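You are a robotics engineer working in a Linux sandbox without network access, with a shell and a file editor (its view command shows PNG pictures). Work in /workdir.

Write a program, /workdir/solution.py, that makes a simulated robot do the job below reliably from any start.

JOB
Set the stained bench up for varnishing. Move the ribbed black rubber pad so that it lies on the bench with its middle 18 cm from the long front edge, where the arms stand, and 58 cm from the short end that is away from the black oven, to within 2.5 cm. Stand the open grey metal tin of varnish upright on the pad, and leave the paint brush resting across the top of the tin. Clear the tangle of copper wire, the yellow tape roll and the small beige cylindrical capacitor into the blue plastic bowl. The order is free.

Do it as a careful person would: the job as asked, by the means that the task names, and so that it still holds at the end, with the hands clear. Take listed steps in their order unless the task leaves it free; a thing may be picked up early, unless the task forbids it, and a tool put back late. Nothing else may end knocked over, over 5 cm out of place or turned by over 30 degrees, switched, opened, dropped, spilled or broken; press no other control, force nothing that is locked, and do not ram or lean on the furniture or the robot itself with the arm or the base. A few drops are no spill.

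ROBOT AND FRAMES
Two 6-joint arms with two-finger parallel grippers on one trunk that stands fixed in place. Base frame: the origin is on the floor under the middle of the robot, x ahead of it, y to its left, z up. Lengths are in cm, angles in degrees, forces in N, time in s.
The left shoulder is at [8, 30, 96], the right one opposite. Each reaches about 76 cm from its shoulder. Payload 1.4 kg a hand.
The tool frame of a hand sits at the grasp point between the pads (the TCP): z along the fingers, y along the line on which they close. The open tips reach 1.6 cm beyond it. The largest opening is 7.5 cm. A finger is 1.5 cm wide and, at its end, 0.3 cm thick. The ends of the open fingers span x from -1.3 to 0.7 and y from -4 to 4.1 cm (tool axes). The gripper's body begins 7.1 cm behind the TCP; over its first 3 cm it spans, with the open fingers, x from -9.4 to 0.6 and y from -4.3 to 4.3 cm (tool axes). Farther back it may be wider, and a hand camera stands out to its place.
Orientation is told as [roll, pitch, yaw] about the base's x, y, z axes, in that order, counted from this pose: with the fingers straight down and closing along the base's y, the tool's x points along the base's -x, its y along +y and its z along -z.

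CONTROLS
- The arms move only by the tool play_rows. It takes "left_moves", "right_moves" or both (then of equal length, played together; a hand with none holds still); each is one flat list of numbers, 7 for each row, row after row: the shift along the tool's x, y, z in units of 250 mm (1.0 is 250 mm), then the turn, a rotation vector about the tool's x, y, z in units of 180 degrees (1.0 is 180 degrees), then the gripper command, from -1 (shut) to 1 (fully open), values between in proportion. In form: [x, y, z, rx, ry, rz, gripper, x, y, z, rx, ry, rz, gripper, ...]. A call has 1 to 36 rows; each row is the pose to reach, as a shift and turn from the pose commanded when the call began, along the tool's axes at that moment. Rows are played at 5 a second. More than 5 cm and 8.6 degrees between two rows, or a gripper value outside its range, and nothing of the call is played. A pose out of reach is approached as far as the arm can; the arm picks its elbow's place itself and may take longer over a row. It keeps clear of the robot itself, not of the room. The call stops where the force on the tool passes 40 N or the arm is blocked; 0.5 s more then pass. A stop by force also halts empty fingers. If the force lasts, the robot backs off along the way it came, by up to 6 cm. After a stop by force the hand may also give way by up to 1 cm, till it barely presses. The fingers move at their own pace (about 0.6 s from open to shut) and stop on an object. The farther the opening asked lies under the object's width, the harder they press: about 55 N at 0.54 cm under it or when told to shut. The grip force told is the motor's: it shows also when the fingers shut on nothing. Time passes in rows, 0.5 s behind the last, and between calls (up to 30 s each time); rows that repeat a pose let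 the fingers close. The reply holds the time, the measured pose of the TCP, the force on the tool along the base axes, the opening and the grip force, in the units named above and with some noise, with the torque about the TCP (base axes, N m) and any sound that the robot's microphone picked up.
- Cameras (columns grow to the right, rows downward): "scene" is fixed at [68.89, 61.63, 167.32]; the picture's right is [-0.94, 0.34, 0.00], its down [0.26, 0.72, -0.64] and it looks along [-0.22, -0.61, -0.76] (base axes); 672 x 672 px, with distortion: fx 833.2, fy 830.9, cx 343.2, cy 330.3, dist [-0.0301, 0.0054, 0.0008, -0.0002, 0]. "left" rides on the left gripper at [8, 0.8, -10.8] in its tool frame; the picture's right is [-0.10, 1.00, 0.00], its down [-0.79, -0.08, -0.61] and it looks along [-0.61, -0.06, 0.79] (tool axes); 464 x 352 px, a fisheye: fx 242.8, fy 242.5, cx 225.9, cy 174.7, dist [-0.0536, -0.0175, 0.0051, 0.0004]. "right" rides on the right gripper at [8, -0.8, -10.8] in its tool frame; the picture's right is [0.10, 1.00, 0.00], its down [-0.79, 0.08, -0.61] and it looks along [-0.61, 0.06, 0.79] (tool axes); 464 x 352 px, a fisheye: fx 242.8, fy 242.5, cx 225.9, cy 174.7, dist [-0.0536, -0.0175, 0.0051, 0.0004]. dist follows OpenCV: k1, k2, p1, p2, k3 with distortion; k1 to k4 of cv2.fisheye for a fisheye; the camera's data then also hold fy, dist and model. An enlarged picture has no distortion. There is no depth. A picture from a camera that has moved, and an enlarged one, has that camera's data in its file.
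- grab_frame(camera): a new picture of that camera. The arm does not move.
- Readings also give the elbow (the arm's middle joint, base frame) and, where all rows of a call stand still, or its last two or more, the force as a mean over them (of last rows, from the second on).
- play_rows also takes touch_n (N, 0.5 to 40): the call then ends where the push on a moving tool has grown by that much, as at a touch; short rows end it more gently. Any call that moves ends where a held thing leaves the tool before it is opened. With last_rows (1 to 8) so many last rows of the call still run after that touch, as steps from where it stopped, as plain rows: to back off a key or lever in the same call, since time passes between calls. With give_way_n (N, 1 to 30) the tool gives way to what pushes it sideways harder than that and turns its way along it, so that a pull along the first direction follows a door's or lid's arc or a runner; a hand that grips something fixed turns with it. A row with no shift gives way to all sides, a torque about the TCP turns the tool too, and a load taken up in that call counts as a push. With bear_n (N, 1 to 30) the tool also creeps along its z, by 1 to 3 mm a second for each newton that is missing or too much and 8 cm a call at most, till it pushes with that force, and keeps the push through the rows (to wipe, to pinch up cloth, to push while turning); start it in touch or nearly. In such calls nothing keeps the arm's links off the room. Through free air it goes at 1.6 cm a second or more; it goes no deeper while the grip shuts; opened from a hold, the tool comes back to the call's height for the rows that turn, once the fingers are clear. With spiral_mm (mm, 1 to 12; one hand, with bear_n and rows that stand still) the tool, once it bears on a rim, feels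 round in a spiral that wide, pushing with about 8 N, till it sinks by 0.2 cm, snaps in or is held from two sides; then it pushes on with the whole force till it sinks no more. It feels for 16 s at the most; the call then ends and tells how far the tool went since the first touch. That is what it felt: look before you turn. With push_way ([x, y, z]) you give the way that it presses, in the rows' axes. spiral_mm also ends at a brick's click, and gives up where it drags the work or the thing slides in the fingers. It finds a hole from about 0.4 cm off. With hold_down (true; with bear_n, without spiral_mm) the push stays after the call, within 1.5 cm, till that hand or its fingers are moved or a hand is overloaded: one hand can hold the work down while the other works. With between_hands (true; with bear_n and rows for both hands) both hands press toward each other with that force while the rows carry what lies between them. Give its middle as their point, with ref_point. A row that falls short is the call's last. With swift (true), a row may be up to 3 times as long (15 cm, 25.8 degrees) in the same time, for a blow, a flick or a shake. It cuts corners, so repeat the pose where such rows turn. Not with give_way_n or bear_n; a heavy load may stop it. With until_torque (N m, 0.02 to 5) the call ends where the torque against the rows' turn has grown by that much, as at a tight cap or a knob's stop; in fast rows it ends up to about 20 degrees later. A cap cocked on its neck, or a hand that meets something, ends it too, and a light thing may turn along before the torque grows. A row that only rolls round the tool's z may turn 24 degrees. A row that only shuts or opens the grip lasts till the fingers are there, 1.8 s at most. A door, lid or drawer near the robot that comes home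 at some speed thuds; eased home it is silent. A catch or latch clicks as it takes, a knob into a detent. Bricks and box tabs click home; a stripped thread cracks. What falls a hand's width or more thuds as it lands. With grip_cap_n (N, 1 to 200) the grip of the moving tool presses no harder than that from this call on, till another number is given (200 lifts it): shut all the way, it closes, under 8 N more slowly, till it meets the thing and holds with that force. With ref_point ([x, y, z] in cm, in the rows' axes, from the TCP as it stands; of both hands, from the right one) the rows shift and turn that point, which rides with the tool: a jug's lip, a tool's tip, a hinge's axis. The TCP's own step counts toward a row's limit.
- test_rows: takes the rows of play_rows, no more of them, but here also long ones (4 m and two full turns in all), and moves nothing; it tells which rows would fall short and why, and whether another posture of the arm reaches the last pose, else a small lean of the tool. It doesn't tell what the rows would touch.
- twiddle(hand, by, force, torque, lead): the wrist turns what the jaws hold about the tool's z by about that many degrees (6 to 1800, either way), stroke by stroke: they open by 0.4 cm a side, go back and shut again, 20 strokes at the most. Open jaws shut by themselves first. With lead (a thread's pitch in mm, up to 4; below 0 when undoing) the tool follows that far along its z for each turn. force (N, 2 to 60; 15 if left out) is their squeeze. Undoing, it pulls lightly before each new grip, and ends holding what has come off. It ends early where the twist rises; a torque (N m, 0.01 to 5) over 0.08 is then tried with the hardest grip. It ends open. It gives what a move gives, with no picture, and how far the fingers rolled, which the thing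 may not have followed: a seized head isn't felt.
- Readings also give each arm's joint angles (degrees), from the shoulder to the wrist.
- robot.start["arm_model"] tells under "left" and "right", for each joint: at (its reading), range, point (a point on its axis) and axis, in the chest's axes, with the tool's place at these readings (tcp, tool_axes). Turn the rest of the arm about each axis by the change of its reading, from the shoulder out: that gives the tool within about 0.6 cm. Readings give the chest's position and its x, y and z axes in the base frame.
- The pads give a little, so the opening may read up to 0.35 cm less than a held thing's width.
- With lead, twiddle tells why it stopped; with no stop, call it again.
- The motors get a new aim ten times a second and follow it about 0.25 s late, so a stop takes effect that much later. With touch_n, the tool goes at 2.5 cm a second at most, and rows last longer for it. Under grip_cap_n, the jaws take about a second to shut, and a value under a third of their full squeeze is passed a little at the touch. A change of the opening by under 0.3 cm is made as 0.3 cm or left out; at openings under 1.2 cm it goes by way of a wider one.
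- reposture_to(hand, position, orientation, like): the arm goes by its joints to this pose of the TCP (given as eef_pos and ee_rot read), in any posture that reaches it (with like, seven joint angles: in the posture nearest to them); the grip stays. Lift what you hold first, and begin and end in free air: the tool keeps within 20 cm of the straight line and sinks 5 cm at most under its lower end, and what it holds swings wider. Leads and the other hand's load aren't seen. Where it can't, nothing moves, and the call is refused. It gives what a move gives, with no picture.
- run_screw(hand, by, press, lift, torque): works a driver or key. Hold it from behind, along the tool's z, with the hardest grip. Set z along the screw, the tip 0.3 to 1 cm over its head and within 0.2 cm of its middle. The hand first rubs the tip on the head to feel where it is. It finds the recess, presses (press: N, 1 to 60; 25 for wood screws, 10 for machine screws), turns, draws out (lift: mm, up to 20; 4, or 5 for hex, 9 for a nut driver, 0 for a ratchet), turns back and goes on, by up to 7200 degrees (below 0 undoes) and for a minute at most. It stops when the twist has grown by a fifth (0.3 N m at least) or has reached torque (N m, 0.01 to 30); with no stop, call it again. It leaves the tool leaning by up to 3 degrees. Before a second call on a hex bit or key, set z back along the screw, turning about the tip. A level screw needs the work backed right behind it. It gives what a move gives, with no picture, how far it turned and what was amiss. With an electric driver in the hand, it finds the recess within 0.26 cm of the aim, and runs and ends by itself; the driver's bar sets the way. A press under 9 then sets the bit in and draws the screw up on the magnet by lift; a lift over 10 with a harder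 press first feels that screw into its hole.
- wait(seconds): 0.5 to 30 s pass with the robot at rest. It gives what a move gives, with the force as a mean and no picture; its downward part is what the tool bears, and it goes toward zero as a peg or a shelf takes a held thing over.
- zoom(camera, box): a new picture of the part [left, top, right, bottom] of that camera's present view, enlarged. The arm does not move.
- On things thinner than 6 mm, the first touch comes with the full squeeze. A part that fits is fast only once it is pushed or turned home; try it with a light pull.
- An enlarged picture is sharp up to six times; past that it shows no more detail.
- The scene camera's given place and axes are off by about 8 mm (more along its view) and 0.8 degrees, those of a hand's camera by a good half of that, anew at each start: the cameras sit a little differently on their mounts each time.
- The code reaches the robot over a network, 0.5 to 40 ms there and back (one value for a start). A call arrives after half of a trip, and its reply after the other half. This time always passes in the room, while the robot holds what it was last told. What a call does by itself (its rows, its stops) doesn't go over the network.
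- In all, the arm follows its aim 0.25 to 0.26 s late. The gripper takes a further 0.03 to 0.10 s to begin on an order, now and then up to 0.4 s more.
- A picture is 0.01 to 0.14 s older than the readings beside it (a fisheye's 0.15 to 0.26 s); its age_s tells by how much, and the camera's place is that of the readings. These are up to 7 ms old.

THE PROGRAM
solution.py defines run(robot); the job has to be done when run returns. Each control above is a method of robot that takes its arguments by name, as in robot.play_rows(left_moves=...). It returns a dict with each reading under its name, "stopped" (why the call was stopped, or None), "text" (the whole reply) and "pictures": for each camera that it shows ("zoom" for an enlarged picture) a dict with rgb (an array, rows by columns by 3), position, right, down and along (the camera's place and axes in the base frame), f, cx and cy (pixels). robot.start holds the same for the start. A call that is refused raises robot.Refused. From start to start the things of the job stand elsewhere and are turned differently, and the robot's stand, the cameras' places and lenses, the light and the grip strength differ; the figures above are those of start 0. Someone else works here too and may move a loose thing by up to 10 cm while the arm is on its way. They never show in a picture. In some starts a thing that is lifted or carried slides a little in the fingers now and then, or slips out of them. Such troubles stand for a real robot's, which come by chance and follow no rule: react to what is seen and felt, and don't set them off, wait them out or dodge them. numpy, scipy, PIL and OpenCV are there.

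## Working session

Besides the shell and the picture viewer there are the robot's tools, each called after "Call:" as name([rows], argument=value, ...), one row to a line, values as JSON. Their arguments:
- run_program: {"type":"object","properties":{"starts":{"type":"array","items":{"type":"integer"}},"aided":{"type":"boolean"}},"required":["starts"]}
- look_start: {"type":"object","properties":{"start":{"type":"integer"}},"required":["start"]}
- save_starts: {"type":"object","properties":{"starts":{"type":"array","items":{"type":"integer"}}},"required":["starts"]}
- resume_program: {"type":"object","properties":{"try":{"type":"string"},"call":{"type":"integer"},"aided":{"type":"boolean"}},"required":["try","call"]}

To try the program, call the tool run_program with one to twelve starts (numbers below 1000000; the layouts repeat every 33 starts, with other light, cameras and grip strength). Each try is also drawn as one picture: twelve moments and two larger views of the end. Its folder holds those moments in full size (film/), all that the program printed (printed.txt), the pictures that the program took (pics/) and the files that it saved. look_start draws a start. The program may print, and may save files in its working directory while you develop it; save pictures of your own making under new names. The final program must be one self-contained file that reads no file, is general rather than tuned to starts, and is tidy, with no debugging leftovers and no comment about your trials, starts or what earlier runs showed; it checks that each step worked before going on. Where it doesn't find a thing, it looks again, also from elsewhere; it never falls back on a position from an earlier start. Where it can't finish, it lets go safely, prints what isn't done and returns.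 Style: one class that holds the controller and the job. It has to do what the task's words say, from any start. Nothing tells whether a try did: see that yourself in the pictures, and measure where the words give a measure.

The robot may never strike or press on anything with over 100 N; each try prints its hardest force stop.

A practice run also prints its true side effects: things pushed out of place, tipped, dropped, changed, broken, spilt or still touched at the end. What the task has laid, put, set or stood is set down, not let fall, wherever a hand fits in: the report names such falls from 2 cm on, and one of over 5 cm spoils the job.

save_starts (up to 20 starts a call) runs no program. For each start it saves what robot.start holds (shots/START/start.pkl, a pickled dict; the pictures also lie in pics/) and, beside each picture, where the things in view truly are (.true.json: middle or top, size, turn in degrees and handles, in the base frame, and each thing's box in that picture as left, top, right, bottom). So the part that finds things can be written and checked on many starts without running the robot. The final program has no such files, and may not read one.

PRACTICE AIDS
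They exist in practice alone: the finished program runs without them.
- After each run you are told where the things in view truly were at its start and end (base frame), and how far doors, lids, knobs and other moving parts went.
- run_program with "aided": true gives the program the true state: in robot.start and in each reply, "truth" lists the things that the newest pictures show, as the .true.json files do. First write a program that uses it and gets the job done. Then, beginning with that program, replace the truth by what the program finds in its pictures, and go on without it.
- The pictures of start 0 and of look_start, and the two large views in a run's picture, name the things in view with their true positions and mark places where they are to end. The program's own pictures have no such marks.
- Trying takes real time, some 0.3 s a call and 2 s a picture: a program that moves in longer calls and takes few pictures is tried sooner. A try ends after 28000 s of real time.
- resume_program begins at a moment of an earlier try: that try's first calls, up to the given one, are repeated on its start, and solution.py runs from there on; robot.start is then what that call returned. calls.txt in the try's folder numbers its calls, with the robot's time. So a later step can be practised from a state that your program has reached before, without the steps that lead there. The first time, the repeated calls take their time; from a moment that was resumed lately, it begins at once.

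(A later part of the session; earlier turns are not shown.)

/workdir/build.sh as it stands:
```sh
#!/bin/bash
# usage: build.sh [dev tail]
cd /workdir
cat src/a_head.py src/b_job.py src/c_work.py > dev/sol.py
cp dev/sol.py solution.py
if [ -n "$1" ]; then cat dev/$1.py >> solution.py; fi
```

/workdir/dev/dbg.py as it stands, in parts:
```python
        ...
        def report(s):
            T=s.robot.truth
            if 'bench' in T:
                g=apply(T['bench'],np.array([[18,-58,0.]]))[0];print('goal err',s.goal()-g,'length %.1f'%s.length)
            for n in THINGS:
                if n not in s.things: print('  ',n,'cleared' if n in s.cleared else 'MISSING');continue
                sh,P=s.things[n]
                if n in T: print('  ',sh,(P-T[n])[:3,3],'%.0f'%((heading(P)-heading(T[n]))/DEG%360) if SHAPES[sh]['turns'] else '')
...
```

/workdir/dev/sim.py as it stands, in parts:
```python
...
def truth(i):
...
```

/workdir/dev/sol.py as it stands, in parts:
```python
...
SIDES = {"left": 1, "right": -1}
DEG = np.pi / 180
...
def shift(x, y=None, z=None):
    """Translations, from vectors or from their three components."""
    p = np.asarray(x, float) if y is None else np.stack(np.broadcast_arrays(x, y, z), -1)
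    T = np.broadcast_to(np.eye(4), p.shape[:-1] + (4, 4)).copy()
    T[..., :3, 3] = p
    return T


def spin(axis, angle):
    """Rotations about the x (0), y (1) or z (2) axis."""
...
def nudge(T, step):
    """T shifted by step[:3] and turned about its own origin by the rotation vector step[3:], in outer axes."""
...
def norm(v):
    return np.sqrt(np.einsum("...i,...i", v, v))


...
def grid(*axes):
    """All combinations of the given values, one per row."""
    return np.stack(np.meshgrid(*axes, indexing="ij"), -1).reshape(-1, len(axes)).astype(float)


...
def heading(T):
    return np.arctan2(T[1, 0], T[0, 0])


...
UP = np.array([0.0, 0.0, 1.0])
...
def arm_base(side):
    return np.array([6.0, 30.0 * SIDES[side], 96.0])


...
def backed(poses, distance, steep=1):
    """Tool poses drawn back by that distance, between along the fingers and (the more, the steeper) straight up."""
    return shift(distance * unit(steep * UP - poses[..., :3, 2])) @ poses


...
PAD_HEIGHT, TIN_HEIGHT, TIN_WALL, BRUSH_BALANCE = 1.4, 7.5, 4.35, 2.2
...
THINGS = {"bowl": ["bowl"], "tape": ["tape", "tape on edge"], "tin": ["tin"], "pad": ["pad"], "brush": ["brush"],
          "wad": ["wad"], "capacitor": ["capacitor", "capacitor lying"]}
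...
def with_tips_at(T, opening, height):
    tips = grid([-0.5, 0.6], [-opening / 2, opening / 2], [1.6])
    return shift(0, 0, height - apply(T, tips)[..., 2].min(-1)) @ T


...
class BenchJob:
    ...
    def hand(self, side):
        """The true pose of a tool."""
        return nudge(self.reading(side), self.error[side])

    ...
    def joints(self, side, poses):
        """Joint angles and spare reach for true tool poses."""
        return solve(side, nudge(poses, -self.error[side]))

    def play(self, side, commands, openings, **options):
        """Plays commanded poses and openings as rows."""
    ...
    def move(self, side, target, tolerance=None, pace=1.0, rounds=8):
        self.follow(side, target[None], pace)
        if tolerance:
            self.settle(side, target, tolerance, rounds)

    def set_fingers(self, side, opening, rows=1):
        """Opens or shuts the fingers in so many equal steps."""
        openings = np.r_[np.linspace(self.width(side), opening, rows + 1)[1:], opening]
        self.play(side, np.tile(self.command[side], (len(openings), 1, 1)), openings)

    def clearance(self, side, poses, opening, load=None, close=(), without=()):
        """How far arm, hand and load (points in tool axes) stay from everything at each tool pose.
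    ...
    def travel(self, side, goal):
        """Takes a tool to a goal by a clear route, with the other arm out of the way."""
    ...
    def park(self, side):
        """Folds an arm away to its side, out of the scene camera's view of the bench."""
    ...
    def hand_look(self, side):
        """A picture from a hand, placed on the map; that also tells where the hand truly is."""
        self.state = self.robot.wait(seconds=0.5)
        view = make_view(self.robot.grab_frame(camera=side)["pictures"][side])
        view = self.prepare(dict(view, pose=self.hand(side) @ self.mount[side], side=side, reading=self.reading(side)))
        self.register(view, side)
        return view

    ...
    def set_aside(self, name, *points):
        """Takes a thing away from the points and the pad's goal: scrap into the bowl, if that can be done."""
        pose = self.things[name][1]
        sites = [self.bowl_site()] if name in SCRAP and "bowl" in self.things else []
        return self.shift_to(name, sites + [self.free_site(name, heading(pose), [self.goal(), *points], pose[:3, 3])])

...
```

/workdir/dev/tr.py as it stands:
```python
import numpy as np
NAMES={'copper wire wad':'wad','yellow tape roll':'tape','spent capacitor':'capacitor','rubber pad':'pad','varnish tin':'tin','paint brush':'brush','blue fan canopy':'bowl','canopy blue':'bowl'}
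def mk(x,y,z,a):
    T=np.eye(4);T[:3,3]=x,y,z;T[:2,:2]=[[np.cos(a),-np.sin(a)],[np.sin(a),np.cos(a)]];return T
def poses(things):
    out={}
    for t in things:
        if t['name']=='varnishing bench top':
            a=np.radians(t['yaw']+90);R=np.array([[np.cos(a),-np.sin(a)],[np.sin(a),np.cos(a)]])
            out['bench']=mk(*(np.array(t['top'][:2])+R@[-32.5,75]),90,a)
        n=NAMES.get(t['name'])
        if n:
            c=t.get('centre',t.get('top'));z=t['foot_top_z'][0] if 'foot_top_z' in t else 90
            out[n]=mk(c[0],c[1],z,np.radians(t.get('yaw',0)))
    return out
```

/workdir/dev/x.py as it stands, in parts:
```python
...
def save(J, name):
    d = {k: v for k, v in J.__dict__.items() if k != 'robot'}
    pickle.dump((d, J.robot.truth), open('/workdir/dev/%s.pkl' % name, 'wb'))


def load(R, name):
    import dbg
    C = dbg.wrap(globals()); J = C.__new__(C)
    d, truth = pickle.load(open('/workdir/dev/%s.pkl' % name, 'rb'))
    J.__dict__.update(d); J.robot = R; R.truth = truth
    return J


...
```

```bash
cd /workdir && cat runs/015_start2/out.txt | cut -c1-170
```

```text
==== sigma -1 phi 35 s -3.5 -5.0 75.0 -20.0 room -6.154548645019531 0.7279463300360759 103.42942639659074
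#4 look left cam [61. -1. 95.] 0/0 NOT REGISTERED err [0.2  0.25 0.14] [-0.81  3.29  0.34]
     settle [-0.17  0.32 -7.08] -> [ 0.01 -0.08 -6.82] 5.2 deg 8 trim [-1.51  0.64 -2.5 ] F [-1.4, 1.8, 9.1] w 0.0
     settle [ 0.33  0.15 -8.35] -> [-0.01  0.08 -8.16] 4.1 deg 3 trim [-1.05  1.19 -2.5 ] F [1.7, -0.6, 13.6] w 0.0
start [74.42  0.82 99.57] [79.5  5.2 90. ] yaw 180 tilt 0
0 tip [75.97  1.12 99.47] in pad [3.53 4.08 9.47] [79.5  5.2 90. ] yaw 180 tilt 0
1 tip [75.76  1.87 99.74] in pad [3.74 3.33 9.74] [79.5  5.2 90. ] yaw 180 tilt 0
2 tip [75.42  2.92 99.65] in pad [4.08 2.28 9.65] [79.5  5.2 90. ] yaw 180 tilt 0
3 tip [74.9   3.68 99.44] in pad [4.6  1.52 9.44] [79.5  5.2 90. ] yaw 180 tilt 0
4 tip [74.43  4.29 99.29] in pad [5.07 0.91 9.29] [79.5  5.2 90. ] yaw 180 tilt 0
5 tip [73.97  4.87 99.48] in pad [5.53 0.33 9.48] [79.5  5.2 90. ] yaw 180 tilt 0
6 tip [73.49  5.61 99.61] in pad [ 6.01 -0.41  9.61] [79.5  5.2 90. ] yaw 180 tilt 0
#27 look left cam [57.  5. 94.] 0/0 NOT REGISTERED err [0.2  0.25 0.14] [-0.81  3.29  0.34]
#27 track pad 10.72 0.03 terr [9.89 1.71 0.  ]
end [79.5  5.2 90. ] yaw 180 tilt 0
Traceback (most recent call last):
  File "solution.py", line 1701, in run
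    experiment(R)
    ~~~~~~~~~~^^^
  File "solution.py", line 1725, in experiment
    i = np.argmin(cost); T = T[i]
ValueError: attempt to get argmin of an empty sequence
```

```bash
cd /workdir && cat > dev/x_save.py <<'EOF'
def experiment(R):
    J = load(R, 'j2')
    P = J.things['pad'][1][:3, 3]
    print(J.set_aside('tin', *np.linspace(arm_base('left'), P, 12)))
    for s in SIDES: J.park(s)
    J.report()
    save(J, 'j2b')
EOF
cat dev/x_head.py dev/x_save.py > dev/x.py && ./build.sh x
```

```text
(no output)
```

Call:
resume_program(try="013_start2", call=149, aided=true)

```text
start 2: the program ran to its end; ended at 333 s after 40 calls; force stops 0; side effects: none; picture: runs/016_start2/film.png
truly, at the start (base frame, cm): copper wire wad middle [52.2, -4.7, 90.5], turned 101.0 degrees; canopy blue top [47.6, -23.9, 90.4], turned 114.0 degrees; yellow tape roll middle [36.6, -10.3, 90.9], turned 175.0 degrees; spent capacitor middle [39.6, 9.5, 92.7], turned -132.0 degrees; rubber pad middle [79.5, 5.2, 90.7], turned 180.0 degrees; varnishing bench top top [67.3, -15.0, 90.0], turned -90.0 degrees; varnish tin middle [50.4, 6.0, 93.7], turned -96.0 degrees; paint brush middle [46.2, 33.3, 90.8], turned -150.0 degrees; blue fan canopy middle [47.6, -23.9, 94.0], turned 114.0 degrees; cotton rag middle [51.7, 45.2, 90.1], its own corners [[63.0, 36.3, 90.1], [60.8, 55.9, 90.1], [41.1, 53.8, 90.1], [43.3, 34.2, 90.1]], 100% lying open; left varnishing bench drawer middle [54.6, 17.9, 77.8], slid to 0.0 (shut 0.0, open 41.5); right varnishing bench drawer middle [54.6, -47.9, 77.8], slid to 0.0 (shut 0.0, open 41.5)
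truly, at the end (base frame, cm): yellow tape roll middle [50.4, -24.1, 91.3], turned 12.0 degrees; spent capacitor middle [46.1, -26.7, 93.1], turned -140.0 degrees; rubber pad middle [79.5, 5.2, 90.7], turned 180.0 degrees; varnishing bench top top [67.3, -15.0, 90.0], turned -90.0 degrees; varnish tin middle [44.3, -9.0, 93.7], turned -89.0 degrees; paint brush middle [46.2, 33.3, 90.8], turned -150.0 degrees
truly, parts that move: left varnishing bench drawer slides from 0 (shut) to 415 (open) mm: 0 at the start, 0 to 0 on the way, 0 at the end; right varnishing bench drawer slides from 0 (shut) to 415 (open) mm: 0 at the start, 0 to 0 on the way, 0 at the end
```

```bash
cd /workdir && cat runs/016_start2/out.txt | cut -c1-170; tail -1 runs/016_start2/calls.txt
```

```text
#0 PLAN tin bench () 3.1 left at [1.41 4.12 6.99] lean 30 q [-25.  30.  72.  45.  -4.  -3.] spare 6.5 0.5s
#4 look left cam [ 38.  16. 109.] 114/114  err [-0.25  0.63 -0.37] [1.02 2.79 0.62]
#4 track tin 0.03 0.23 terr [-0.16 -0.02  0.  ]
     settle [ 0.11  0.06 -1.22] -> [-0.01  0.08 -0.1 ] 0.3 deg 1 trim [ 0.1   0.05 -0.8 ] F [0.4, -0.4, 1.8] w 3.59
#8 look left cam [ 39.  15. 106.] 122/122  err [-0.36  0.44 -0.3 ] [1.07 2.66 0.36]
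#8 track tin 0.06 0.24 terr [-0.11  0.01  0.  ]
     settle [ 0.06  0.08 -0.21] -> [-0.06  0.    0.13] 0.2 deg 4 trim [ 0.09  0.17 -0.6 ] F [3.5, -1.3, 1.3] w 3.59
     settle [-0.07 -0.01 -0.5 ] -> [-0.05  0.05  0.22] 0.2 deg 5 trim [-0.02  0.12 -0.25] F [1.1, -0.5, 1.3] w 3.59
     settle [ 0.38 -0.22  0.39] -> [0.02 0.   0.13] 0.5 deg 1 trim [ 0.32 -0.07  0.11] F [-6.3, 2.1, -4.2] w 0.5
#24 look left cam [ 40.  15. 105.] 111/111  err [-0.3   0.53 -0.36] [1.01 2.83 0.39]
#24 fit_held 0 [0. 0. 0.] [0. 0. 0.]
#24 place 2.8 [43.64 -8.85 93.65] lean 30 tilt 0 low 90.0 room 7.1
#27 look left cam [ 34.   1. 105.] 73/73  err [-0.11  0.95 -0.59] [2.09 2.19 0.54]
#28 fit_held 0 [0. 0. 0.] [0. 0. 0.]
     settle [ 0.09 -0.46  0.42] -> [0.07 0.01 0.18] 0.2 deg 2 trim [ 0.04 -0.41  1.32] F [8.1, -8.0, 1.6] w 0.5
     settle [ 0.06  0.02 -0.36] -> [ 0.07  0.03 -0.31] 0.4 deg 3 trim [ 0.23 -0.36  0.35] F [-3.0, 3.1, -1.8] w 0.5
#39 look left cam [ 32.   0. 109.] 70/71  err [-0.14  0.88 -0.6 ] [2.19 2.16 0.49]
#39 track tin 0.40 0.21 terr [-0.34 -0.08  0.  ]
True
goal err [-0.09  0.11  0.  ] length 94.6
   bowl [-0.22 -0.26  0.  ] 
   tape cleared
   tin [-0.34 -0.08  0.  ] 
   pad [-0.04 -0.16  0.  ] 360
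   brush [0.63 0.44 0.1 ] 359
   wad cleared
   capacitor cleared
189 333.1 s play_rows
```

```bash
cd /workdir && sed -i "s/load(R, 'j2')/load(R, 'j2b')/; s/        i = np.argmin(cost); T = T\[i\]/        i = np.argmin(cost); T = T[i]\n        if cost[i] > 50: print('no pose', sigma, room[i], dist[i]); continue/" dev/x_push.py && cat dev/x_head.py dev/x_push.py > dev/x.py && ./build.sh x
```

```text
(no output)
```

Call:
resume_program(try="016_start2", call=189, aided=true)

```text
start 2: the program ran to its end; ended at 394 s after 39 calls; force stops 1, the hardest at 40 N; side effects: none; picture: runs/017_start2/film.png
truly, at the start (base frame, cm): copper wire wad middle [52.2, -4.7, 90.5], turned 101.0 degrees; canopy blue top [47.6, -23.9, 90.4], turned 114.0 degrees; yellow tape roll middle [36.6, -10.3, 90.9], turned 175.0 degrees; spent capacitor middle [39.6, 9.5, 92.7], turned -132.0 degrees; rubber pad middle [79.5, 5.2, 90.7], turned 180.0 degrees; varnishing bench top top [67.3, -15.0, 90.0], turned -90.0 degrees; varnish tin middle [50.4, 6.0, 93.7], turned -96.0 degrees; paint brush middle [46.2, 33.3, 90.8], turned -150.0 degrees; blue fan canopy middle [47.6, -23.9, 94.0], turned 114.0 degrees; cotton rag middle [51.7, 45.2, 90.1], its own corners [[63.0, 36.3, 90.1], [60.8, 55.9, 90.1], [41.1, 53.8, 90.1], [43.3, 34.2, 90.1]], 100% lying open; left varnishing bench drawer middle [54.6, 17.9, 77.8], slid to 0.0 (shut 0.0, open 41.5); right varnishing bench drawer middle [54.6, -47.9, 77.8], slid to 0.0 (shut 0.0, open 41.5)
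truly, at the end (base frame, cm): yellow tape roll middle [50.4, -24.1, 91.3], turned 12.0 degrees; spent capacitor middle [46.1, -26.7, 93.1], turned -140.0 degrees; rubber pad middle [79.8, 2.6, 90.7], turned -166.0 degrees; varnishing bench top top [67.3, -15.0, 90.0], turned -90.0 degrees; varnish tin middle [44.3, -9.0, 93.7], turned -89.0 degrees; paint brush middle [46.2, 33.3, 90.8], turned -150.0 degrees; left varnishing bench drawer middle [54.6, 17.9, 77.8], slid to 0.0 (shut 0.0, open 41.5); drying oven cord middle [95.2, -23.8, 95.5]; funnel middle [80.0, 47.0, 96.2], turned 90.0 degrees; drying oven plug middle [98.7, -21.0, 112.0], turned -90.0 degrees; blue fan canopy middle [47.7, -23.9, 94.0], turned 114.0 degrees
truly, parts that move: left varnishing bench drawer slides from 0 (shut) to 415 (open) mm: 0 at the start, 0 to 0 on the way, 0 at the end; right varnishing bench drawer slides from 0 (shut) to 415 (open) mm: 0 at the start, 0 to 0 on the way, 0 at the end
6, in move
    self.follow(side, target[None], pace)
    ~~~~~~~~~~~^^^^^^^^^^^^^^^^^^^^^^^^^^
  File "solution.py", line 714, in follow
    self.play(side, commands, np.full(len(part), self.opening[side]))
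    ~~~~~~~~~^^^^^^^^^^^^^^^^^^^^^^^^^^^^^^^^^^^^^^^^^^^^^^^^^^^^^^^^
  File "solution.py", line 698, in play
    raise RuntimeError(f"the {side} arm stopped: {self.state['stopped'] or short[0]}")
RuntimeError: the left arm stopped: stopped in row 7 (left hand): the force on the tool passed its limit at 40 N (the readings are from after the stop); the commanded pose is now the measured one
```

```bash
cd /workdir && cat runs/017_start2/out.txt | cut -c1-170
```

```text
no pose -1 -6.154548645019531 0.7279463300360759
==== sigma 1 phi 35 s -1.0 0.0 61.0 -90.0 room 0.5459625124931335 0.6000001330238929 0.9547878665754219
#4 look left cam [ 66.   1. 100.] 74/79  err [ 0.09  0.33 -1.37] [ 0.42  3.27 -0.01]
     settle [-0.02  0.2   0.59] -> [-0.    0.04 -0.07] 0.4 deg 2 trim [-0.    0.29  1.11] F [13.6, -4.8, -0.1] w 0.0
     settle [ 0.17 -0.01 -2.53] -> [-0.09 -0.02  0.31] 0.5 deg 3 trim [-0.21  0.39 -0.96] F [-10.4, 2.9, 0.1] w 0.0
start [77.18  9.37 91.08] [79.5  5.1 90. ] yaw -180 tilt 0
0 tip [78.5   9.17 91.12] in pad [ 1.   -4.07  1.12] [79.5  5.1 90. ] yaw -180 tilt 0
1 tip [78.17  8.68 90.38] in pad [ 1.33 -3.58  0.38] [79.5  5.1 90. ] yaw -180 tilt 0
2 tip [78.01  8.48 90.41] in pad [ 1.43 -3.41  0.41] [79.5  5.1 90. ] yaw -179 tilt 0
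3 tip [77.5   7.97 90.39] in pad [ 1.84 -3.27  0.39] [79.5  4.8 90. ] yaw -177 tilt 0
4 tip [77.    7.41 90.38] in pad [ 2.08 -3.24  0.38] [79.4  4.4 90. ] yaw -174 tilt 0
5 tip [76.51  6.62 90.39] in pad [ 2.42 -3.24  0.39] [79.4  3.8 90. ] yaw -171 tilt 0
6 tip [75.96  5.81 90.45] in pad [ 2.93 -3.29  0.45] [79.5  3.2 90. ] yaw -168 tilt 0
#21 look left cam [63. -3. 99.] 74/78  err [ 0.25  0.43 -1.49] [0.76 3.14 0.12]
#21 track pad 3.86 0.28 terr [ 0.18 -0.14  0.  ]
end [79.6  2.9 90. ] yaw -166 tilt 0
no pose -1 -4.575749397277832 -0.6069894002063023
==== sigma 1 phi 20 s -0.5 -45.0 61.0 90.0 room 0.5459625124931335 0.8330388934240083 0.45462340698888004
#25 look left cam [ 72.  19. 101.] 104/111  err [ 0.02  0.27 -1.52] [ 0.45  3.55 -0.27]
     settle [ 0.02  0.47 -1.3 ] -> [ 0.02 -0.07 -0.04] 0.2 deg 6 trim [-0.02  0.19  1.25] F [-3.6, 1.1, -2.1] w 0.0
     settle [-0.15  0.04 -2.2 ] -> [-0.12 -0.06  0.18] 0.4 deg 3 trim [-0.21  0.25 -1.33] F [8.2, -3.5, 3.4] w 0.0
start [77.17  7.59 91.21] [79.6  2.9 90. ] yaw -166 tilt 0
0 tip [78.65  6.31 91.23] in pad [ 0.1  -3.54  1.23] [79.6  2.9 90. ] yaw -166 tilt 0
1 tip [78.5   5.55 90.51] in pad [ 0.43 -2.84  0.51] [79.6  2.9 90. ] yaw -166 tilt 0
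Traceback (most recent call last):
  File "solution.py", line 1701, in run
    experiment(R)
    ~~~~~~~~~~^^^
  File "solution.py", line 1736, in experiment
    J.move(side, shift(0.8 * n + k * d) @ T, pace=0.5)
    ~~~~~~^^^^^^^^^^^^^^^^^^^^^^^^^^^^^^^^^^^^^^^^^^^^
  File "solution.py", line 726, in move
    self.follow(side, target[None], pace)
    ~~~~~~~~~~~^^^^^^^^^^^^^^^^^^^^^^^^^^
  File "solution.py", line 714, in follow
    self.play(side, commands, np.full(len(part), self.opening[side]))
    ~~~~~~~~~^^^^^^^^^^^^^^^^^^^^^^^^^^^^^^^^^^^^^^^^^^^^^^^^^^^^^^^^
  File "solution.py", line 698, in play
    raise RuntimeError(f"the {side} arm stopped: {self.state['stopped'] or short[0]}")
RuntimeError: the left arm stopped: stopped in row 7 (left hand): the force on the tool passed its limit at 40 N (the readings are from after the stop); the commanded pos
```

```bash
cd /workdir && cat > solution.py <<'EOF'
import numpy as np
from scipy.spatial.transform import Rotation as Ro
np.set_printoptions(precision=2,suppress=True)
def run(robot):
    st=robot.start;f=open('out.txt','w')
    R=Ro.from_euler('xyz',st['left_ee_rot'],degrees=True).as_matrix()*[-1,1,-1]
    def go(d,n=2,say=True,**k):
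        d=R.T@np.array(d,float)
        r=robot.play_rows(left_moves=[x for i in range(n) for x in [*(d*(i+1)/n/25),0,0,0,-1]],**k)
        p=[(t['centre'],t['yaw'],t['tilt']) for t in r['truth'] if t['name']=='rubber pad']
        if say: print(r['t'],r['left_eef_pos'],r['left_ee_rot'],r['left_ft_force'],p,r['stopped'] or '',file=f,flush=True)
        return r
    u=np.array([-.94,.34,0])
    for depth,rows,calls in ((3,36,3),(1.2,36,1),(3,2,1),(8,36,3)):
        print('depth',depth,rows,calls,file=f)
        go(-u*1.5,say=False);go([0,0,-depth],8)
        for i in range(calls): go(u*3/calls,rows)
        go([0,0,depth+2],8);go(-u*1.5,say=False);go([0,0,-2],4,say=False)
    print('wait pressed and pulled',file=f)
    go(-u*1.5,say=False);go([0,0,-4],8);go(u*1.0,4)
    for i in range(2): go([0,0,0],30)
    go([0,0,6],8);go(-u*0.5);go([0,0,-2],4)
    print('bear',file=f)
    go([0,0,-1.5],4)
    go([0,0,0],20,bear_n=15,push_way=(R.T@[0,0,-1.]).tolist())
    for i in range(2): go(u*1.5,12,bear_n=15,push_way=(R.T@[0,0,-1.]).tolist())
EOF
```

```text
(no output)
```

Call:
resume_program(try="011_start2", call=124, aided=true)

```text
start 2: the program ran to its end; ended at 355 s after 40 calls; force stops 0; side effects: none; picture: runs/018_start2/film.png
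truly, at the start (base frame, cm): copper wire wad middle [52.2, -4.7, 90.5], turned 101.0 degrees; canopy blue top [47.6, -23.9, 90.4], turned 114.0 degrees; yellow tape roll middle [36.6, -10.3, 90.9], turned 175.0 degrees; spent capacitor middle [39.6, 9.5, 92.7], turned -132.0 degrees; rubber pad middle [79.5, 5.2, 90.7], turned 180.0 degrees; varnishing bench top top [67.3, -15.0, 90.0], turned -90.0 degrees; varnish tin middle [50.4, 6.0, 93.7], turned -96.0 degrees; paint brush middle [46.2, 33.3, 90.8], turned -150.0 degrees; blue fan canopy middle [47.6, -23.9, 94.0], turned 114.0 degrees; cotton rag middle [51.7, 45.2, 90.1], its own corners [[63.0, 36.3, 90.1], [60.8, 55.9, 90.1], [41.1, 53.8, 90.1], [43.3, 34.2, 90.1]], 100% lying open; left varnishing bench drawer middle [54.6, 17.9, 77.8], slid to 0.0 (shut 0.0, open 41.5); right varnishing bench drawer middle [54.6, -47.9, 77.8], slid to 0.0 (shut 0.0, open 41.5)
truly, at the end (base frame, cm): yellow tape roll middle [50.4, -24.1, 91.3], turned 12.0 degrees; spent capacitor middle [46.1, -26.7, 93.1], turned -140.0 degrees; rubber pad middle [79.5, 4.7, 90.7], turned 178.0 degrees; varnishing bench top top [67.3, -15.0, 90.0], turned -90.0 degrees; varnish tin middle [50.2, 5.8, 93.7], turned -94.0 degrees; paint brush middle [46.2, 33.3, 90.8], turned -150.0 degrees; drying oven cord middle [95.2, -23.8, 95.5]; left varnishing bench drawer middle [54.6, 17.9, 77.8], slid to 0.0 (shut 0.0, open 41.5); drying oven plug middle [98.7, -21.0, 112.0], turned -90.0 degrees; blue fan canopy middle [47.7, -23.9, 94.0], turned 114.0 degrees; funnel middle [80.0, 47.0, 96.2], turned 90.0 degrees
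truly, parts that move: left varnishing bench drawer slides from 0 (shut) to 415 (open) mm: 0 at the start, 0 to 0 on the way, 0 at the end; right varnishing bench drawer slides from 0 (shut) to 415 (open) mm: 0 at the start, 0 to 0 on the way, 0 at the end
```

```bash
cd /workdir && cat runs/018_start2/out.txt | cut -c1-250
```

```text
depth 3 36 3
238.9 [75.51, 4.04, 93.89] [-64.0, -4.6, 77.7] [9.3, -1.8, 3.4] [([79.7, 5.1, 90.7], -180.0, 0)] 
246.6 [74.88, 4.27, 93.84] [-65.0, -4.4, 77.8] [7.4, -3.1, 2.3] [([79.7, 5.1, 90.7], -180.0, 0)] 
254.4 [74.04, 4.57, 93.81] [-64.9, -4.3, 77.9] [5.3, -2.4, 1.6] [([79.7, 5.1, 90.7], -180.0, 0)] 
262.1 [73.08, 4.81, 93.79] [-65.0, -4.2, 77.9] [8.7, -3.5, 2.3] [([79.6, 5.1, 90.7], 180.0, 0)] 
264.2 [71.79, 5.29, 94.48] [-58.5, -5.2, 77.3] [1.1, 0.8, -3.1] [([79.5, 5.1, 90.7], 180.0, 0)] 
depth 1.2 36 1
269.7 [75.15, 4.05, 93.89] [-61.8, -4.8, 77.5] [11.9, -2.7, 1.1] [([79.7, 5.1, 90.7], 180.0, 0)] 
277.4 [72.58, 4.94, 93.91] [-62.2, -4.7, 77.6] [7.5, -3.0, 0.9] [([79.5, 5.1, 90.7], 179.0, 0)] 
279.5 [71.91, 5.16, 94.7] [-58.8, -5.2, 77.3] [-5.9, 2.2, -2.1] [([79.4, 5.1, 90.7], 179.0, 0)] 
depth 3 2 1
284.9 [75.62, 3.83, 93.89] [-64.7, -4.3, 77.7] [14.7, -5.1, 2.5] [([79.7, 5.0, 90.7], 180.0, 0)] 
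285.9 [72.53, 5.06, 92.03] [-62.0, -4.5, 77.7] [15.9, -5.4, 0.7] [([79.2, 5.1, 90.7], 178.0, 0)] 
288.1 [71.88, 5.1, 94.81] [-58.8, -5.0, 77.2] [-1.0, 0.4, -1.7] [([79.0, 5.1, 90.7], 178.0, 0)] 
depth 8 36 3
293.4 [76.49, 3.42, 93.43] [-71.1, -2.9, 78.1] [7.6, -1.8, 5.1] [([79.7, 4.8, 90.7], 179.0, 0)] 
301.1 [75.92, 3.59, 93.43] [-71.9, -2.6, 78.3] [8.2, -2.3, 3.1] [([79.7, 4.8, 90.7], 179.0, 0)] 
308.9 [75.01, 3.89, 93.4] [-71.9, -2.6, 78.4] [6.8, -2.1, 4.3] [([79.6, 4.8, 90.7], 178.0, 0)] 
316.6 [74.11, 4.2, 93.39] [-72.0, -2.6, 78.4] [7.9, -2.6, 3.3] [([79.6, 4.8, 90.7], 178.0, 0)] 
318.7 [71.97, 5.06, 94.96] [-58.9, -5.0, 77.2] [-12.1, 4.2, -2.8] [([79.2, 4.9, 90.7], 178.0, 0)] 
wait pressed and pulled
324.1 [75.7, 3.7, 93.79] [-65.6, -4.1, 77.7] [8.3, -2.4, 2.6] [([79.5, 4.8, 90.7], 178.0, 0)] 
325.4 [75.01, 3.8, 93.8] [-66.6, -3.9, 77.8] [15.3, -5.4, 1.9] [([79.4, 4.8, 90.7], 178.0, 0)] 
331.9 [75.02, 3.88, 93.72] [-66.5, -3.9, 77.8] [8.6, -2.0, 1.9] [([79.4, 4.8, 90.7], 178.0, 0)] 
338.5 [75.01, 3.88, 93.72] [-66.5, -3.9, 77.8] [6.3, -1.1, 2.4] [([79.4, 4.8, 90.7], 178.0, 0)] 
340.6 [73.87, 4.33, 97.37] [-61.1, -4.8, 77.3] [-11.2, 4.5, -1.2] [([79.2, 4.9, 90.7], 178.0, 0)] 
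341.6 [74.38, 4.17, 97.21] [-61.1, -4.8, 77.3] [-11.9, 3.8, -1.0] [([79.2, 4.9, 90.7], 178.0, 0)] 
342.9 [74.23, 4.15, 92.89] [-58.7, -5.2, 77.1] [13.5, -4.5, -0.2] [([79.3, 4.9, 90.7], 178.0, 0)] 
bear
344.2 [74.8, 4.17, 93.91] [-62.1, -4.8, 77.5] [14.6, -3.4, 1.5] [([79.3, 4.8, 90.7], 178.0, 0)] 
348.8 [76.15, 3.41, 93.3] [-71.8, -3.0, 78.2] [0.6, -0.8, 6.9] [([79.5, 4.7, 90.7], 178.0, 0)] 
352.2 [76.13, 3.55, 94.25] [-80.3, -0.4, 78.9] [-10.9, 3.4, 1.9] [([79.5, 4.7, 90.7], 178.0, 0)] stopped in row 12 (left hand): the arm was blocked (forearm on something outside); the commanded pose is now the measured one
355.1 [77.36, 2.9, 94.99] [-88.3, 1.4, 78.6] [-8.1, 3.0, 7.8] [([79.5, 4.7, 90.7], 178.0, 0)] 
```

```bash
cd /workdir && cat > dev/x_scratch.py <<'EOF'
def experiment(R):
    J = load(R, 'j2b')
    side = 'left'
    def tp():
        T = R.truth['pad']; return '%s yaw %.0f' % (T[:3, 3], heading(T) / DEG)
    def pose(rolls):
        P = R.truth['pad']
        if (P[:3, 3] - arm_base(side)) @ P[:3, 0] < 0: P = P @ spin(2, np.pi)
        turn, lean, roll = grid(np.arange(-60, 61, 5), np.arange(45, 80, 2), rolls).T
        local = spin(2, turn * DEG) @ spin(1, np.pi - lean * DEG) @ spin(2, roll * DEG) @ shift(0, 0, -1.6)
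        T = P @ with_tips_at(shift(-3, 0, 0) @ local, 0.6, PAD_HEIGHT)
        cost = np.abs(J.joints(side, T)[1] - 2.0) + 100 * (J.clearance(side, T, 0, close=('bench', 'pad')) < 0.5) + 0.02 * np.abs(turn + 15)
        i = np.argmin(cost); print('pose', turn[i], lean[i], roll[i], cost[i], J.joints(side, T[i])[1]); assert cost[i] < 50
        return T[i], -P[:3, 0]
    T, u = pose([-90])
    J.travel(side, backed(T, 3, 3)); J.set_fingers(side, 0); J.hand_look(side)
    for depth, pace, rolls in VARIANTS:
        print('=== depth', depth, 'pace', pace, rolls)
        T, u = pose(rolls)
        J.move(side, shift(0, 0, 1.5) @ T, 0.3, pace=1.5)
        J.move(side, shift(0, 0, 0.6) @ T, 0.2, rounds=3)
        a = R.truth['pad'][:3, 3]
        J.move(side, shift(0.3 * depth * u - depth * UP) @ T, pace=1.0)
        b = R.truth['pad'][:3, 3]; z = J.hand(side)[2, 3] - T[2, 3]
        n = int(np.ceil(4.8 / pace))
        cmds = shift(np.arange(1, n + 1)[:, None] * pace * u) @ J.command[side]
        J.play(side, cmds, np.zeros(n), **({'swift': True} if pace > 5 else {}))
        c = R.truth['pad'][:3, 3]
        J.move(side, shift(0, 0, 3 + depth) @ nudge(J.command[side], J.error[side] - J.trim[side]), pace=2)
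        print('z %.2f press %.2f stroke %.2f' % (z, (b - a) @ u, (c - b) @ u), tp())
VARIANTS = [(1.2, 1.0, [-90]), (1.2, 2.4, [-90]), (1.2, 4.8, [-90]), (0.5, 2.4, [-90]), (3, 2.4, [-90]), (3, 4.8, [-90]), (1.2, 2.4, [-60]), (1.2, 2.4, [-75]), (2, 9, [-90]), (6, 4.8, [-90])]
EOF
cat dev/x_head.py dev/x_scratch.py > dev/x.py && ./build.sh x
```

```text
(no output)
```

Call:
resume_program(try="016_start2", call=189, aided=true)

```text
start 2: the program ran to its end; ended at 441 s after 91 calls; force stops 0; side effects: none; picture: runs/019_start2/film.png
truly, at the start (base frame, cm): copper wire wad middle [52.2, -4.7, 90.5], turned 101.0 degrees; canopy blue top [47.6, -23.9, 90.4], turned 114.0 degrees; yellow tape roll middle [36.6, -10.3, 90.9], turned 175.0 degrees; spent capacitor middle [39.6, 9.5, 92.7], turned -132.0 degrees; rubber pad middle [79.5, 5.2, 90.7], turned 180.0 degrees; varnishing bench top top [67.3, -15.0, 90.0], turned -90.0 degrees; varnish tin middle [50.4, 6.0, 93.7], turned -96.0 degrees; paint brush middle [46.2, 33.3, 90.8], turned -150.0 degrees; blue fan canopy middle [47.6, -23.9, 94.0], turned 114.0 degrees; cotton rag middle [51.7, 45.2, 90.1], its own corners [[63.0, 36.3, 90.1], [60.8, 55.9, 90.1], [41.1, 53.8, 90.1], [43.3, 34.2, 90.1]], 100% lying open; left varnishing bench drawer middle [54.6, 17.9, 77.8], slid to 0.0 (shut 0.0, open 41.5); right varnishing bench drawer middle [54.6, -47.9, 77.8], slid to 0.0 (shut 0.0, open 41.5)
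truly, at the end (base frame, cm): yellow tape roll middle [50.4, -24.1, 91.3], turned 12.0 degrees; spent capacitor middle [46.1, -26.7, 93.1], turned -140.0 degrees; rubber pad middle [69.4, 6.5, 90.7], turned -176.0 degrees; varnishing bench top top [67.3, -15.0, 90.0], turned -90.0 degrees; varnish tin middle [44.3, -9.0, 93.7], turned -89.0 degrees; paint brush middle [46.2, 33.3, 90.8], turned -150.0 degrees; left varnishing bench drawer middle [54.6, 17.9, 77.8], slid to 0.0 (shut 0.0, open 41.5); blue fan canopy middle [47.7, -23.9, 94.0], turned 114.0 degrees; cotton rag middle [51.7, 45.2, 90.1], its own corners [[63.0, 36.3, 90.1], [60.8, 55.9, 90.1], [41.1, 53.8, 90.1], [43.3, 34.2, 90.1]], 100% lying open; funnel middle [80.0, 47.0, 96.2], turned 90.0 degrees
truly, parts that move: left varnishing bench drawer slides from 0 (shut) to 415 (open) mm: 0 at the start, 0 to 0 on the way, 0 at the end; right varnishing bench drawer slides from 0 (shut) to 415 (open) mm: 0 at the start, 0 to 0 on the way, 0 at the end
```

```bash
cd /workdir && grep -v settle runs/019_start2/out.txt | cut -c1-250
```

```text
pose -15.0 65.0 -90.0 0.00036891062037369693 1.9996310893796263
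#4 look left cam [ 63.  -0. 100.] 76/77  err [ 0.21  0.17 -1.4 ] [ 0.6   3.48 -0.11]
=== depth 1.2 pace 1.0 [-90]
pose -10.0 61.0 -90.0 0.16967455186435956 1.9303254481356404
z 0.04 press -0.10 stroke 1.00 [78.6  5.4 90. ] yaw -179
=== depth 1.2 pace 2.4 [-90]
pose -15.0 59.0 -90.0 0.09864995283159317 2.098649952831593
z -0.09 press -0.10 stroke 1.19 [77.5  5.7 90. ] yaw -178
=== depth 1.2 pace 4.8 [-90]
pose -15.0 55.0 -90.0 0.08419551806245806 2.084195518062458
z -0.05 press 0.00 stroke 0.79 [76.7  5.9 90. ] yaw -178
=== depth 0.5 pace 2.4 [-90]
pose -20.0 53.0 -90.0 0.20091798083636406 1.899082019163636
z -0.01 press 0.00 stroke 0.20 [76.5  5.9 90. ] yaw -178
=== depth 3 pace 2.4 [-90]
pose -10.0 51.0 -90.0 0.1461833641282894 1.9538166358717106
z -0.29 press 0.00 stroke 2.20 [73.9  6.1 90. ] yaw -177
=== depth 3 pace 4.8 [-90]
pose -15.0 45.0 -90.0 0.08970980201555534 2.0897098020155553
z -0.28 press -0.10 stroke 1.09 [72.9  6.3 90. ] yaw -176
=== depth 1.2 pace 2.4 [-60]
pose -15.0 47.0 -60.0 0.14977428609160626 1.8502257139083937
z -0.16 press 0.00 stroke 0.20 [72.7  6.3 90. ] yaw -176
=== depth 1.2 pace 2.4 [-75]
pose -20.0 45.0 -75.0 0.12004810248597977 1.9799518975140202
z -0.25 press 0.00 stroke 0.89 [71.8  6.4 90. ] yaw -177
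=== depth 2 pace 9 [-90]
pose -35.0 45.0 -90.0 0.41257433693894685 2.012574336938947
z -0.34 press -0.10 stroke 0.80 [71.1  6.4 90. ] yaw -178
=== depth 6 pace 4.8 [-90]
pose 5.0 47.0 -90.0 0.4912249760629531 1.908775023937047
z -0.57 press -0.20 stroke 1.50 [69.4  6.5 90. ] yaw -176
```

```bash
cd /workdir && cat dev/sim.py dev/tr.py dev/ed.py && cat dev/tab.py | head -30
```

```text
"""kinematic dry run of the whole job from true positions"""
import sys;sys.path.insert(0,'/workdir/dev')
import sol,pickle,json,tr,time,numpy as np,io,contextlib
from sol import *
np.set_printoptions(precision=1,suppress=True,linewidth=200)
def truth(i):
    T={}
    for k in (i,i+33,i-33):
        for c in ['scene','left','right']:
            try:
                for a,b in tr.poses(json.load(open(f'/workdir/shots/{k}/pics/000_{c}.true.json'))['things']).items(): T.setdefault(a,b)
            except FileNotFoundError: pass
    T.setdefault('bowl',shift(*{5:(52,-8),13:(55,-10),24:(56,-12)}.get(i,(50,-20)),90))
    return T
class Rob:
    Refused=ZeroDivisionError
class Sim(BenchJob):
    def __init__(s,i,seed=None):
        r=Rob();r.start=pickle.load(open(f'/workdir/shots/{i}/start.pkl','rb'));super().__init__(r);s.state=dict(s.state)
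        T=truth(i);s.bench=T['bench'];s.length=93.5;s.map={'a':1};s.located=set(SIDES);s.notes=[];s.minroom=9
        s.things={n:(n,T[n]) for n in THINGS};s.at={x:s.reading(x) for x in SIDES}
        s.error={'left':np.r_[-.3,.8,-.65,np.array([1.9,2.5,-.6])*DEG],'right':np.r_[.1,-.2,-.7,np.array([-1,2,-1.3])*DEG]}
        if seed is not None:
            g=np.random.default_rng(seed+100*i)
            for _ in range(200):
                n=list(THINGS)[g.integers(7)];a=g.uniform(0,6.3);P=shift(*(g.uniform(5,10)*np.array([np.cos(a),np.sin(a),0])))@T[n];pts=apply(P,skin(n))
                if s.on_top(pts,1).all() and all(distance_to(m,T[m],pts).min()>1 and distance_to(n,P,apply(T[m],skin(m))).min()>1 for m in THINGS if m!=n):
                    s.things[n]=n,P;s.notes.append('[%s %s]'%(n,P[:2,3]));break
        for x in SIDES: s.at[x]=forward(x,np.r_[SIDES[x]*90*DEG,FOLDED,0,0])[0];s.command[x]=s.at[x];s.parked.add(x)
    def reading(s,side): return s.at[side] if hasattr(s,'at') else super().reading(side)
    def play(s,side,commands,openings,**k):
        commands=nudge(commands,-s.trim[side])
        sp=solve(side,commands)[1].min()
        if sp<-.5: s.notes.append('REACH%.1f'%sp)
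        s.at[side]=commands[-1];s.command[side]=nudge(commands[-1],s.trim[side]);s.opening[side]=openings[-1]
        if k.get('grip_cap_n'): s.state[side+'_gripper_width']=s.w
        elif not(s.held and openings[-1]==0): s.state[side+'_gripper_width']=openings[-1]
    def settle(s,*a,**k): pass
    def survey(s): pass
    def inspect(s):
        for x in SIDES: s.park(x)
    def hand_look(s,side): return {'a':1}
    def scene_look(s,*a): return {'a':1}
    def track(s,*a): return 0
    def fit_held(s,v): return 0
    def carry_out(s,name,site,plan):
        sh,P=s.things[name];g=grips(sh);s.w=g[3][plan[2]];T=P@g[0][plan[2]]
        x=' x%.0f'%(g[0][plan[2]]@[0,0,1.1,1])[0] if name in('brush','pad') else ''
        s.notes.append('%s%s>%s %s %.0f° %.1f'%(name[:3],x,site['on'][:3] if site['back']>5 or len(site['choices'])<99 else 'ASIDE',plan[1][0].upper(),np.arccos(-T[2,2])/DEG,plan[0])+(' h%.1f'%(apply(plan[3],skin(sh))[:,2].min()-90.4) if site['on']=='bowl' else ''))
        super().carry_out(name,site,plan)
    def draw_nearer(s):
        a=s.things['pad'][1];super().draw_nearer();s.notes.append('DRAW %s'%(s.things['pad'][1]-a)[:2,3])
def go(a):
    i,seed=a;t=time.time();J=Sim(i,seed);f=io.StringIO()
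    with contextlib.redirect_stdout(f): J.work()
    msg=[l for l in f.getvalue().split('\n') if l and 'is set up' not in l]
    return '%2d %3.0fs %s%s'%(i,time.time()-t,' | '.join(J.notes),'\n      !! '+'; '.join(dict.fromkeys(msg)) if msg else '')
if __name__=='__main__':
    from multiprocessing import Pool
    L=eval(sys.argv[1]);seeds=eval(sys.argv[2]) if len(sys.argv)>2 else [None]
    with Pool(2) as p:
        for r in p.imap(go,[(i,x) for x in seeds for i in L]): print(r,flush=True)
import numpy as np
NAMES={'copper wire wad':'wad','yellow tape roll':'tape','spent capacitor':'capacitor','rubber pad':'pad','varnish tin':'tin','paint brush':'brush','blue fan canopy':'bowl','canopy blue':'bowl'}
def mk(x,y,z,a):
    T=np.eye(4);T[:3,3]=x,y,z;T[:2,:2]=[[np.cos(a),-np.sin(a)],[np.sin(a),np.cos(a)]];return T
def poses(things):
    out={}
    for t in things:
        if t['name']=='varnishing bench top':
            a=np.radians(t['yaw']+90);R=np.array([[np.cos(a),-np.sin(a)],[np.sin(a),np.cos(a)]])
            out['bench']=mk(*(np.array(t['top'][:2])+R@[-32.5,75]),90,a)
        n=NAMES.get(t['name'])
        if n:
            c=t.get('centre',t.get('top'));z=t['foot_top_z'][0] if 'foot_top_z' in t else 90
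            out[n]=mk(c[0],c[1],z,np.radians(t.get('yaw',0)))
    return out
def sub(path,*pairs):
    s=open(path).read()
    for a,b in zip(pairs[::2],pairs[1::2]):
        assert s.count(a)==1,(s.count(a),a)
        s=s.replace(a,b)
    open(path,'w').write(s)
def cut(path,start,end,new):
    s=open(path).read();assert s.count(start)==1,(s.count(start),start)
    i=s.index(start);j=s.index(end,i+1) if end else len(s)
    open(path,'w').write(s[:i]+new+s[j:])
A,B,C='/workdir/src/a_head.py','/workdir/src/b_job.py','/workdir/src/c_work.py'
import pickle,json,sys,numpy as np
names=['copper wire wad','yellow tape roll','spent capacitor','rubber pad','varnish tin','paint brush','blue fan canopy']
for i in range(0,40):
    s=pickle.load(open(f'shots/{i}/start.pkl','rb'))
    T={}
    for c in ['scene','left','right']:
        for t in json.load(open(f'shots/{i}/pics/000_{c}.true.json'))['things']:
            T.setdefault(t['name'],t)
    b=T['varnishing bench top']['top']
    out=f"{i:2d} b{b[0]-31.9:5.1f},{b[1]+74.4:5.1f},{b[2]} z{s['left_eef_pos'][2]:.0f} |"
    for n in names:
        t=T.get(n) or (T.get('canopy blue') if 'canopy' in n else None)
        if t is None: out+=' ---- |';continue
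        c=t.get('centre',t.get('top'))
        out+=f"{c[0]:3.0f},{c[1]:4.0f}"+(f"@{t['yaw']:4.0f}" if n in('paint brush','rubber pad') else '')+'|'
    print(out)
```

```bash
cd /workdir && cat > dev/t20.py <<'EOF'
import sys;sys.path.insert(0,'/workdir/dev')
from sim import *
for i in range(33):
    T=truth(i)
    print('%2d'%i,' '.join('%s %2.0f'%(n[:3],min(norm((T[n][:3,3]-arm_base(s))[:2]) for s in SIDES)) for n in THINGS))
EOF
./build.sh && python3 dev/t20.py
```

```text
 0 bow 43 tap 61 tin 59 pad 61 bru 41 wad 56 cap 39
 1 bow 57 tap 40 tin 62 pad 54 bru 47 wad 34 cap 41
 2 bow 42 tap 36 tin 50 pad 78 bru 40 wad 53 cap 39
 3 bow 67 tap 45 tin 65 pad 57 bru 44 wad 38 cap 45
 4 bow 54 tap 45 tin 59 pad 64 bru 39 wad 55 cap 33
 5 bow 51 tap 37 tin 64 pad 51 bru 50 wad 46 cap 27
 6 bow 55 tap 41 tin 55 pad 72 bru 39 wad 53 cap 38
 7 bow 54 tap 41 tin 73 pad 74 bru 43 wad 37 cap 52
 8 bow 53 tap 44 tin 58 pad 59 bru 46 wad 42 cap 32
 9 bow 45 tap 46 tin 60 pad 60 bru 49 wad 47 cap 31
10 bow 45 tap 41 tin 55 pad 65 bru 43 wad 52 cap 46
11 bow 62 tap 51 tin 59 pad 78 bru 49 wad 44 cap 40
12 bow 69 tap 54 tin 55 pad 76 bru 61 wad 50 cap 46
13 bow 53 tap 38 tin 53 pad 60 bru 38 wad 46 cap 30
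14 bow 64 tap 40 tin 53 pad 68 bru 57 wad 47 cap 43
15 bow 43 tap 39 tin 66 pad 70 bru 42 wad 44 cap 33
16 bow 58 tap 49 tin 59 pad 60 bru 32 wad 34 cap 47
17 bow 58 tap 51 tin 45 pad 73 bru 36 wad 33 cap 47
18 bow 52 tap 42 tin 62 pad 68 bru 59 wad 40 cap 45
19 bow 46 tap 41 tin 64 pad 65 bru 44 wad 33 cap 37
20 bow 59 tap 45 tin 64 pad 66 bru 39 wad 46 cap 36
21 bow 57 tap 51 tin 61 pad 64 bru 39 wad 38 cap 41
22 bow 53 tap 50 tin 59 pad 55 bru 39 wad 39 cap 50
23 bow 70 tap 47 tin 57 pad 61 bru 33 wad 50 cap 29
24 bow 53 tap 49 tin 58 pad 67 bru 35 wad 41 cap 48
25 bow 52 tap 53 tin 59 pad 71 bru 44 wad 46 cap 41
26 bow 64 tap 49 tin 64 pad 65 bru 49 wad 35 cap 54
27 bow 62 tap 41 tin 62 pad 59 bru 55 wad 48 cap 41
28 bow 60 tap 41 tin 68 pad 59 bru 43 wad 34 cap 44
29 bow 48 tap 48 tin 61 pad 63 bru 31 wad 30 cap 45
30 bow 59 tap 38 tin 52 pad 78 bru 53 wad 52 cap 35
31 bow 60 tap 51 tin 60 pad 57 bru 37 wad 43 cap 36
32 bow 52 tap 31 tin 63 pad 67 bru 34 wad 38 cap 28
```

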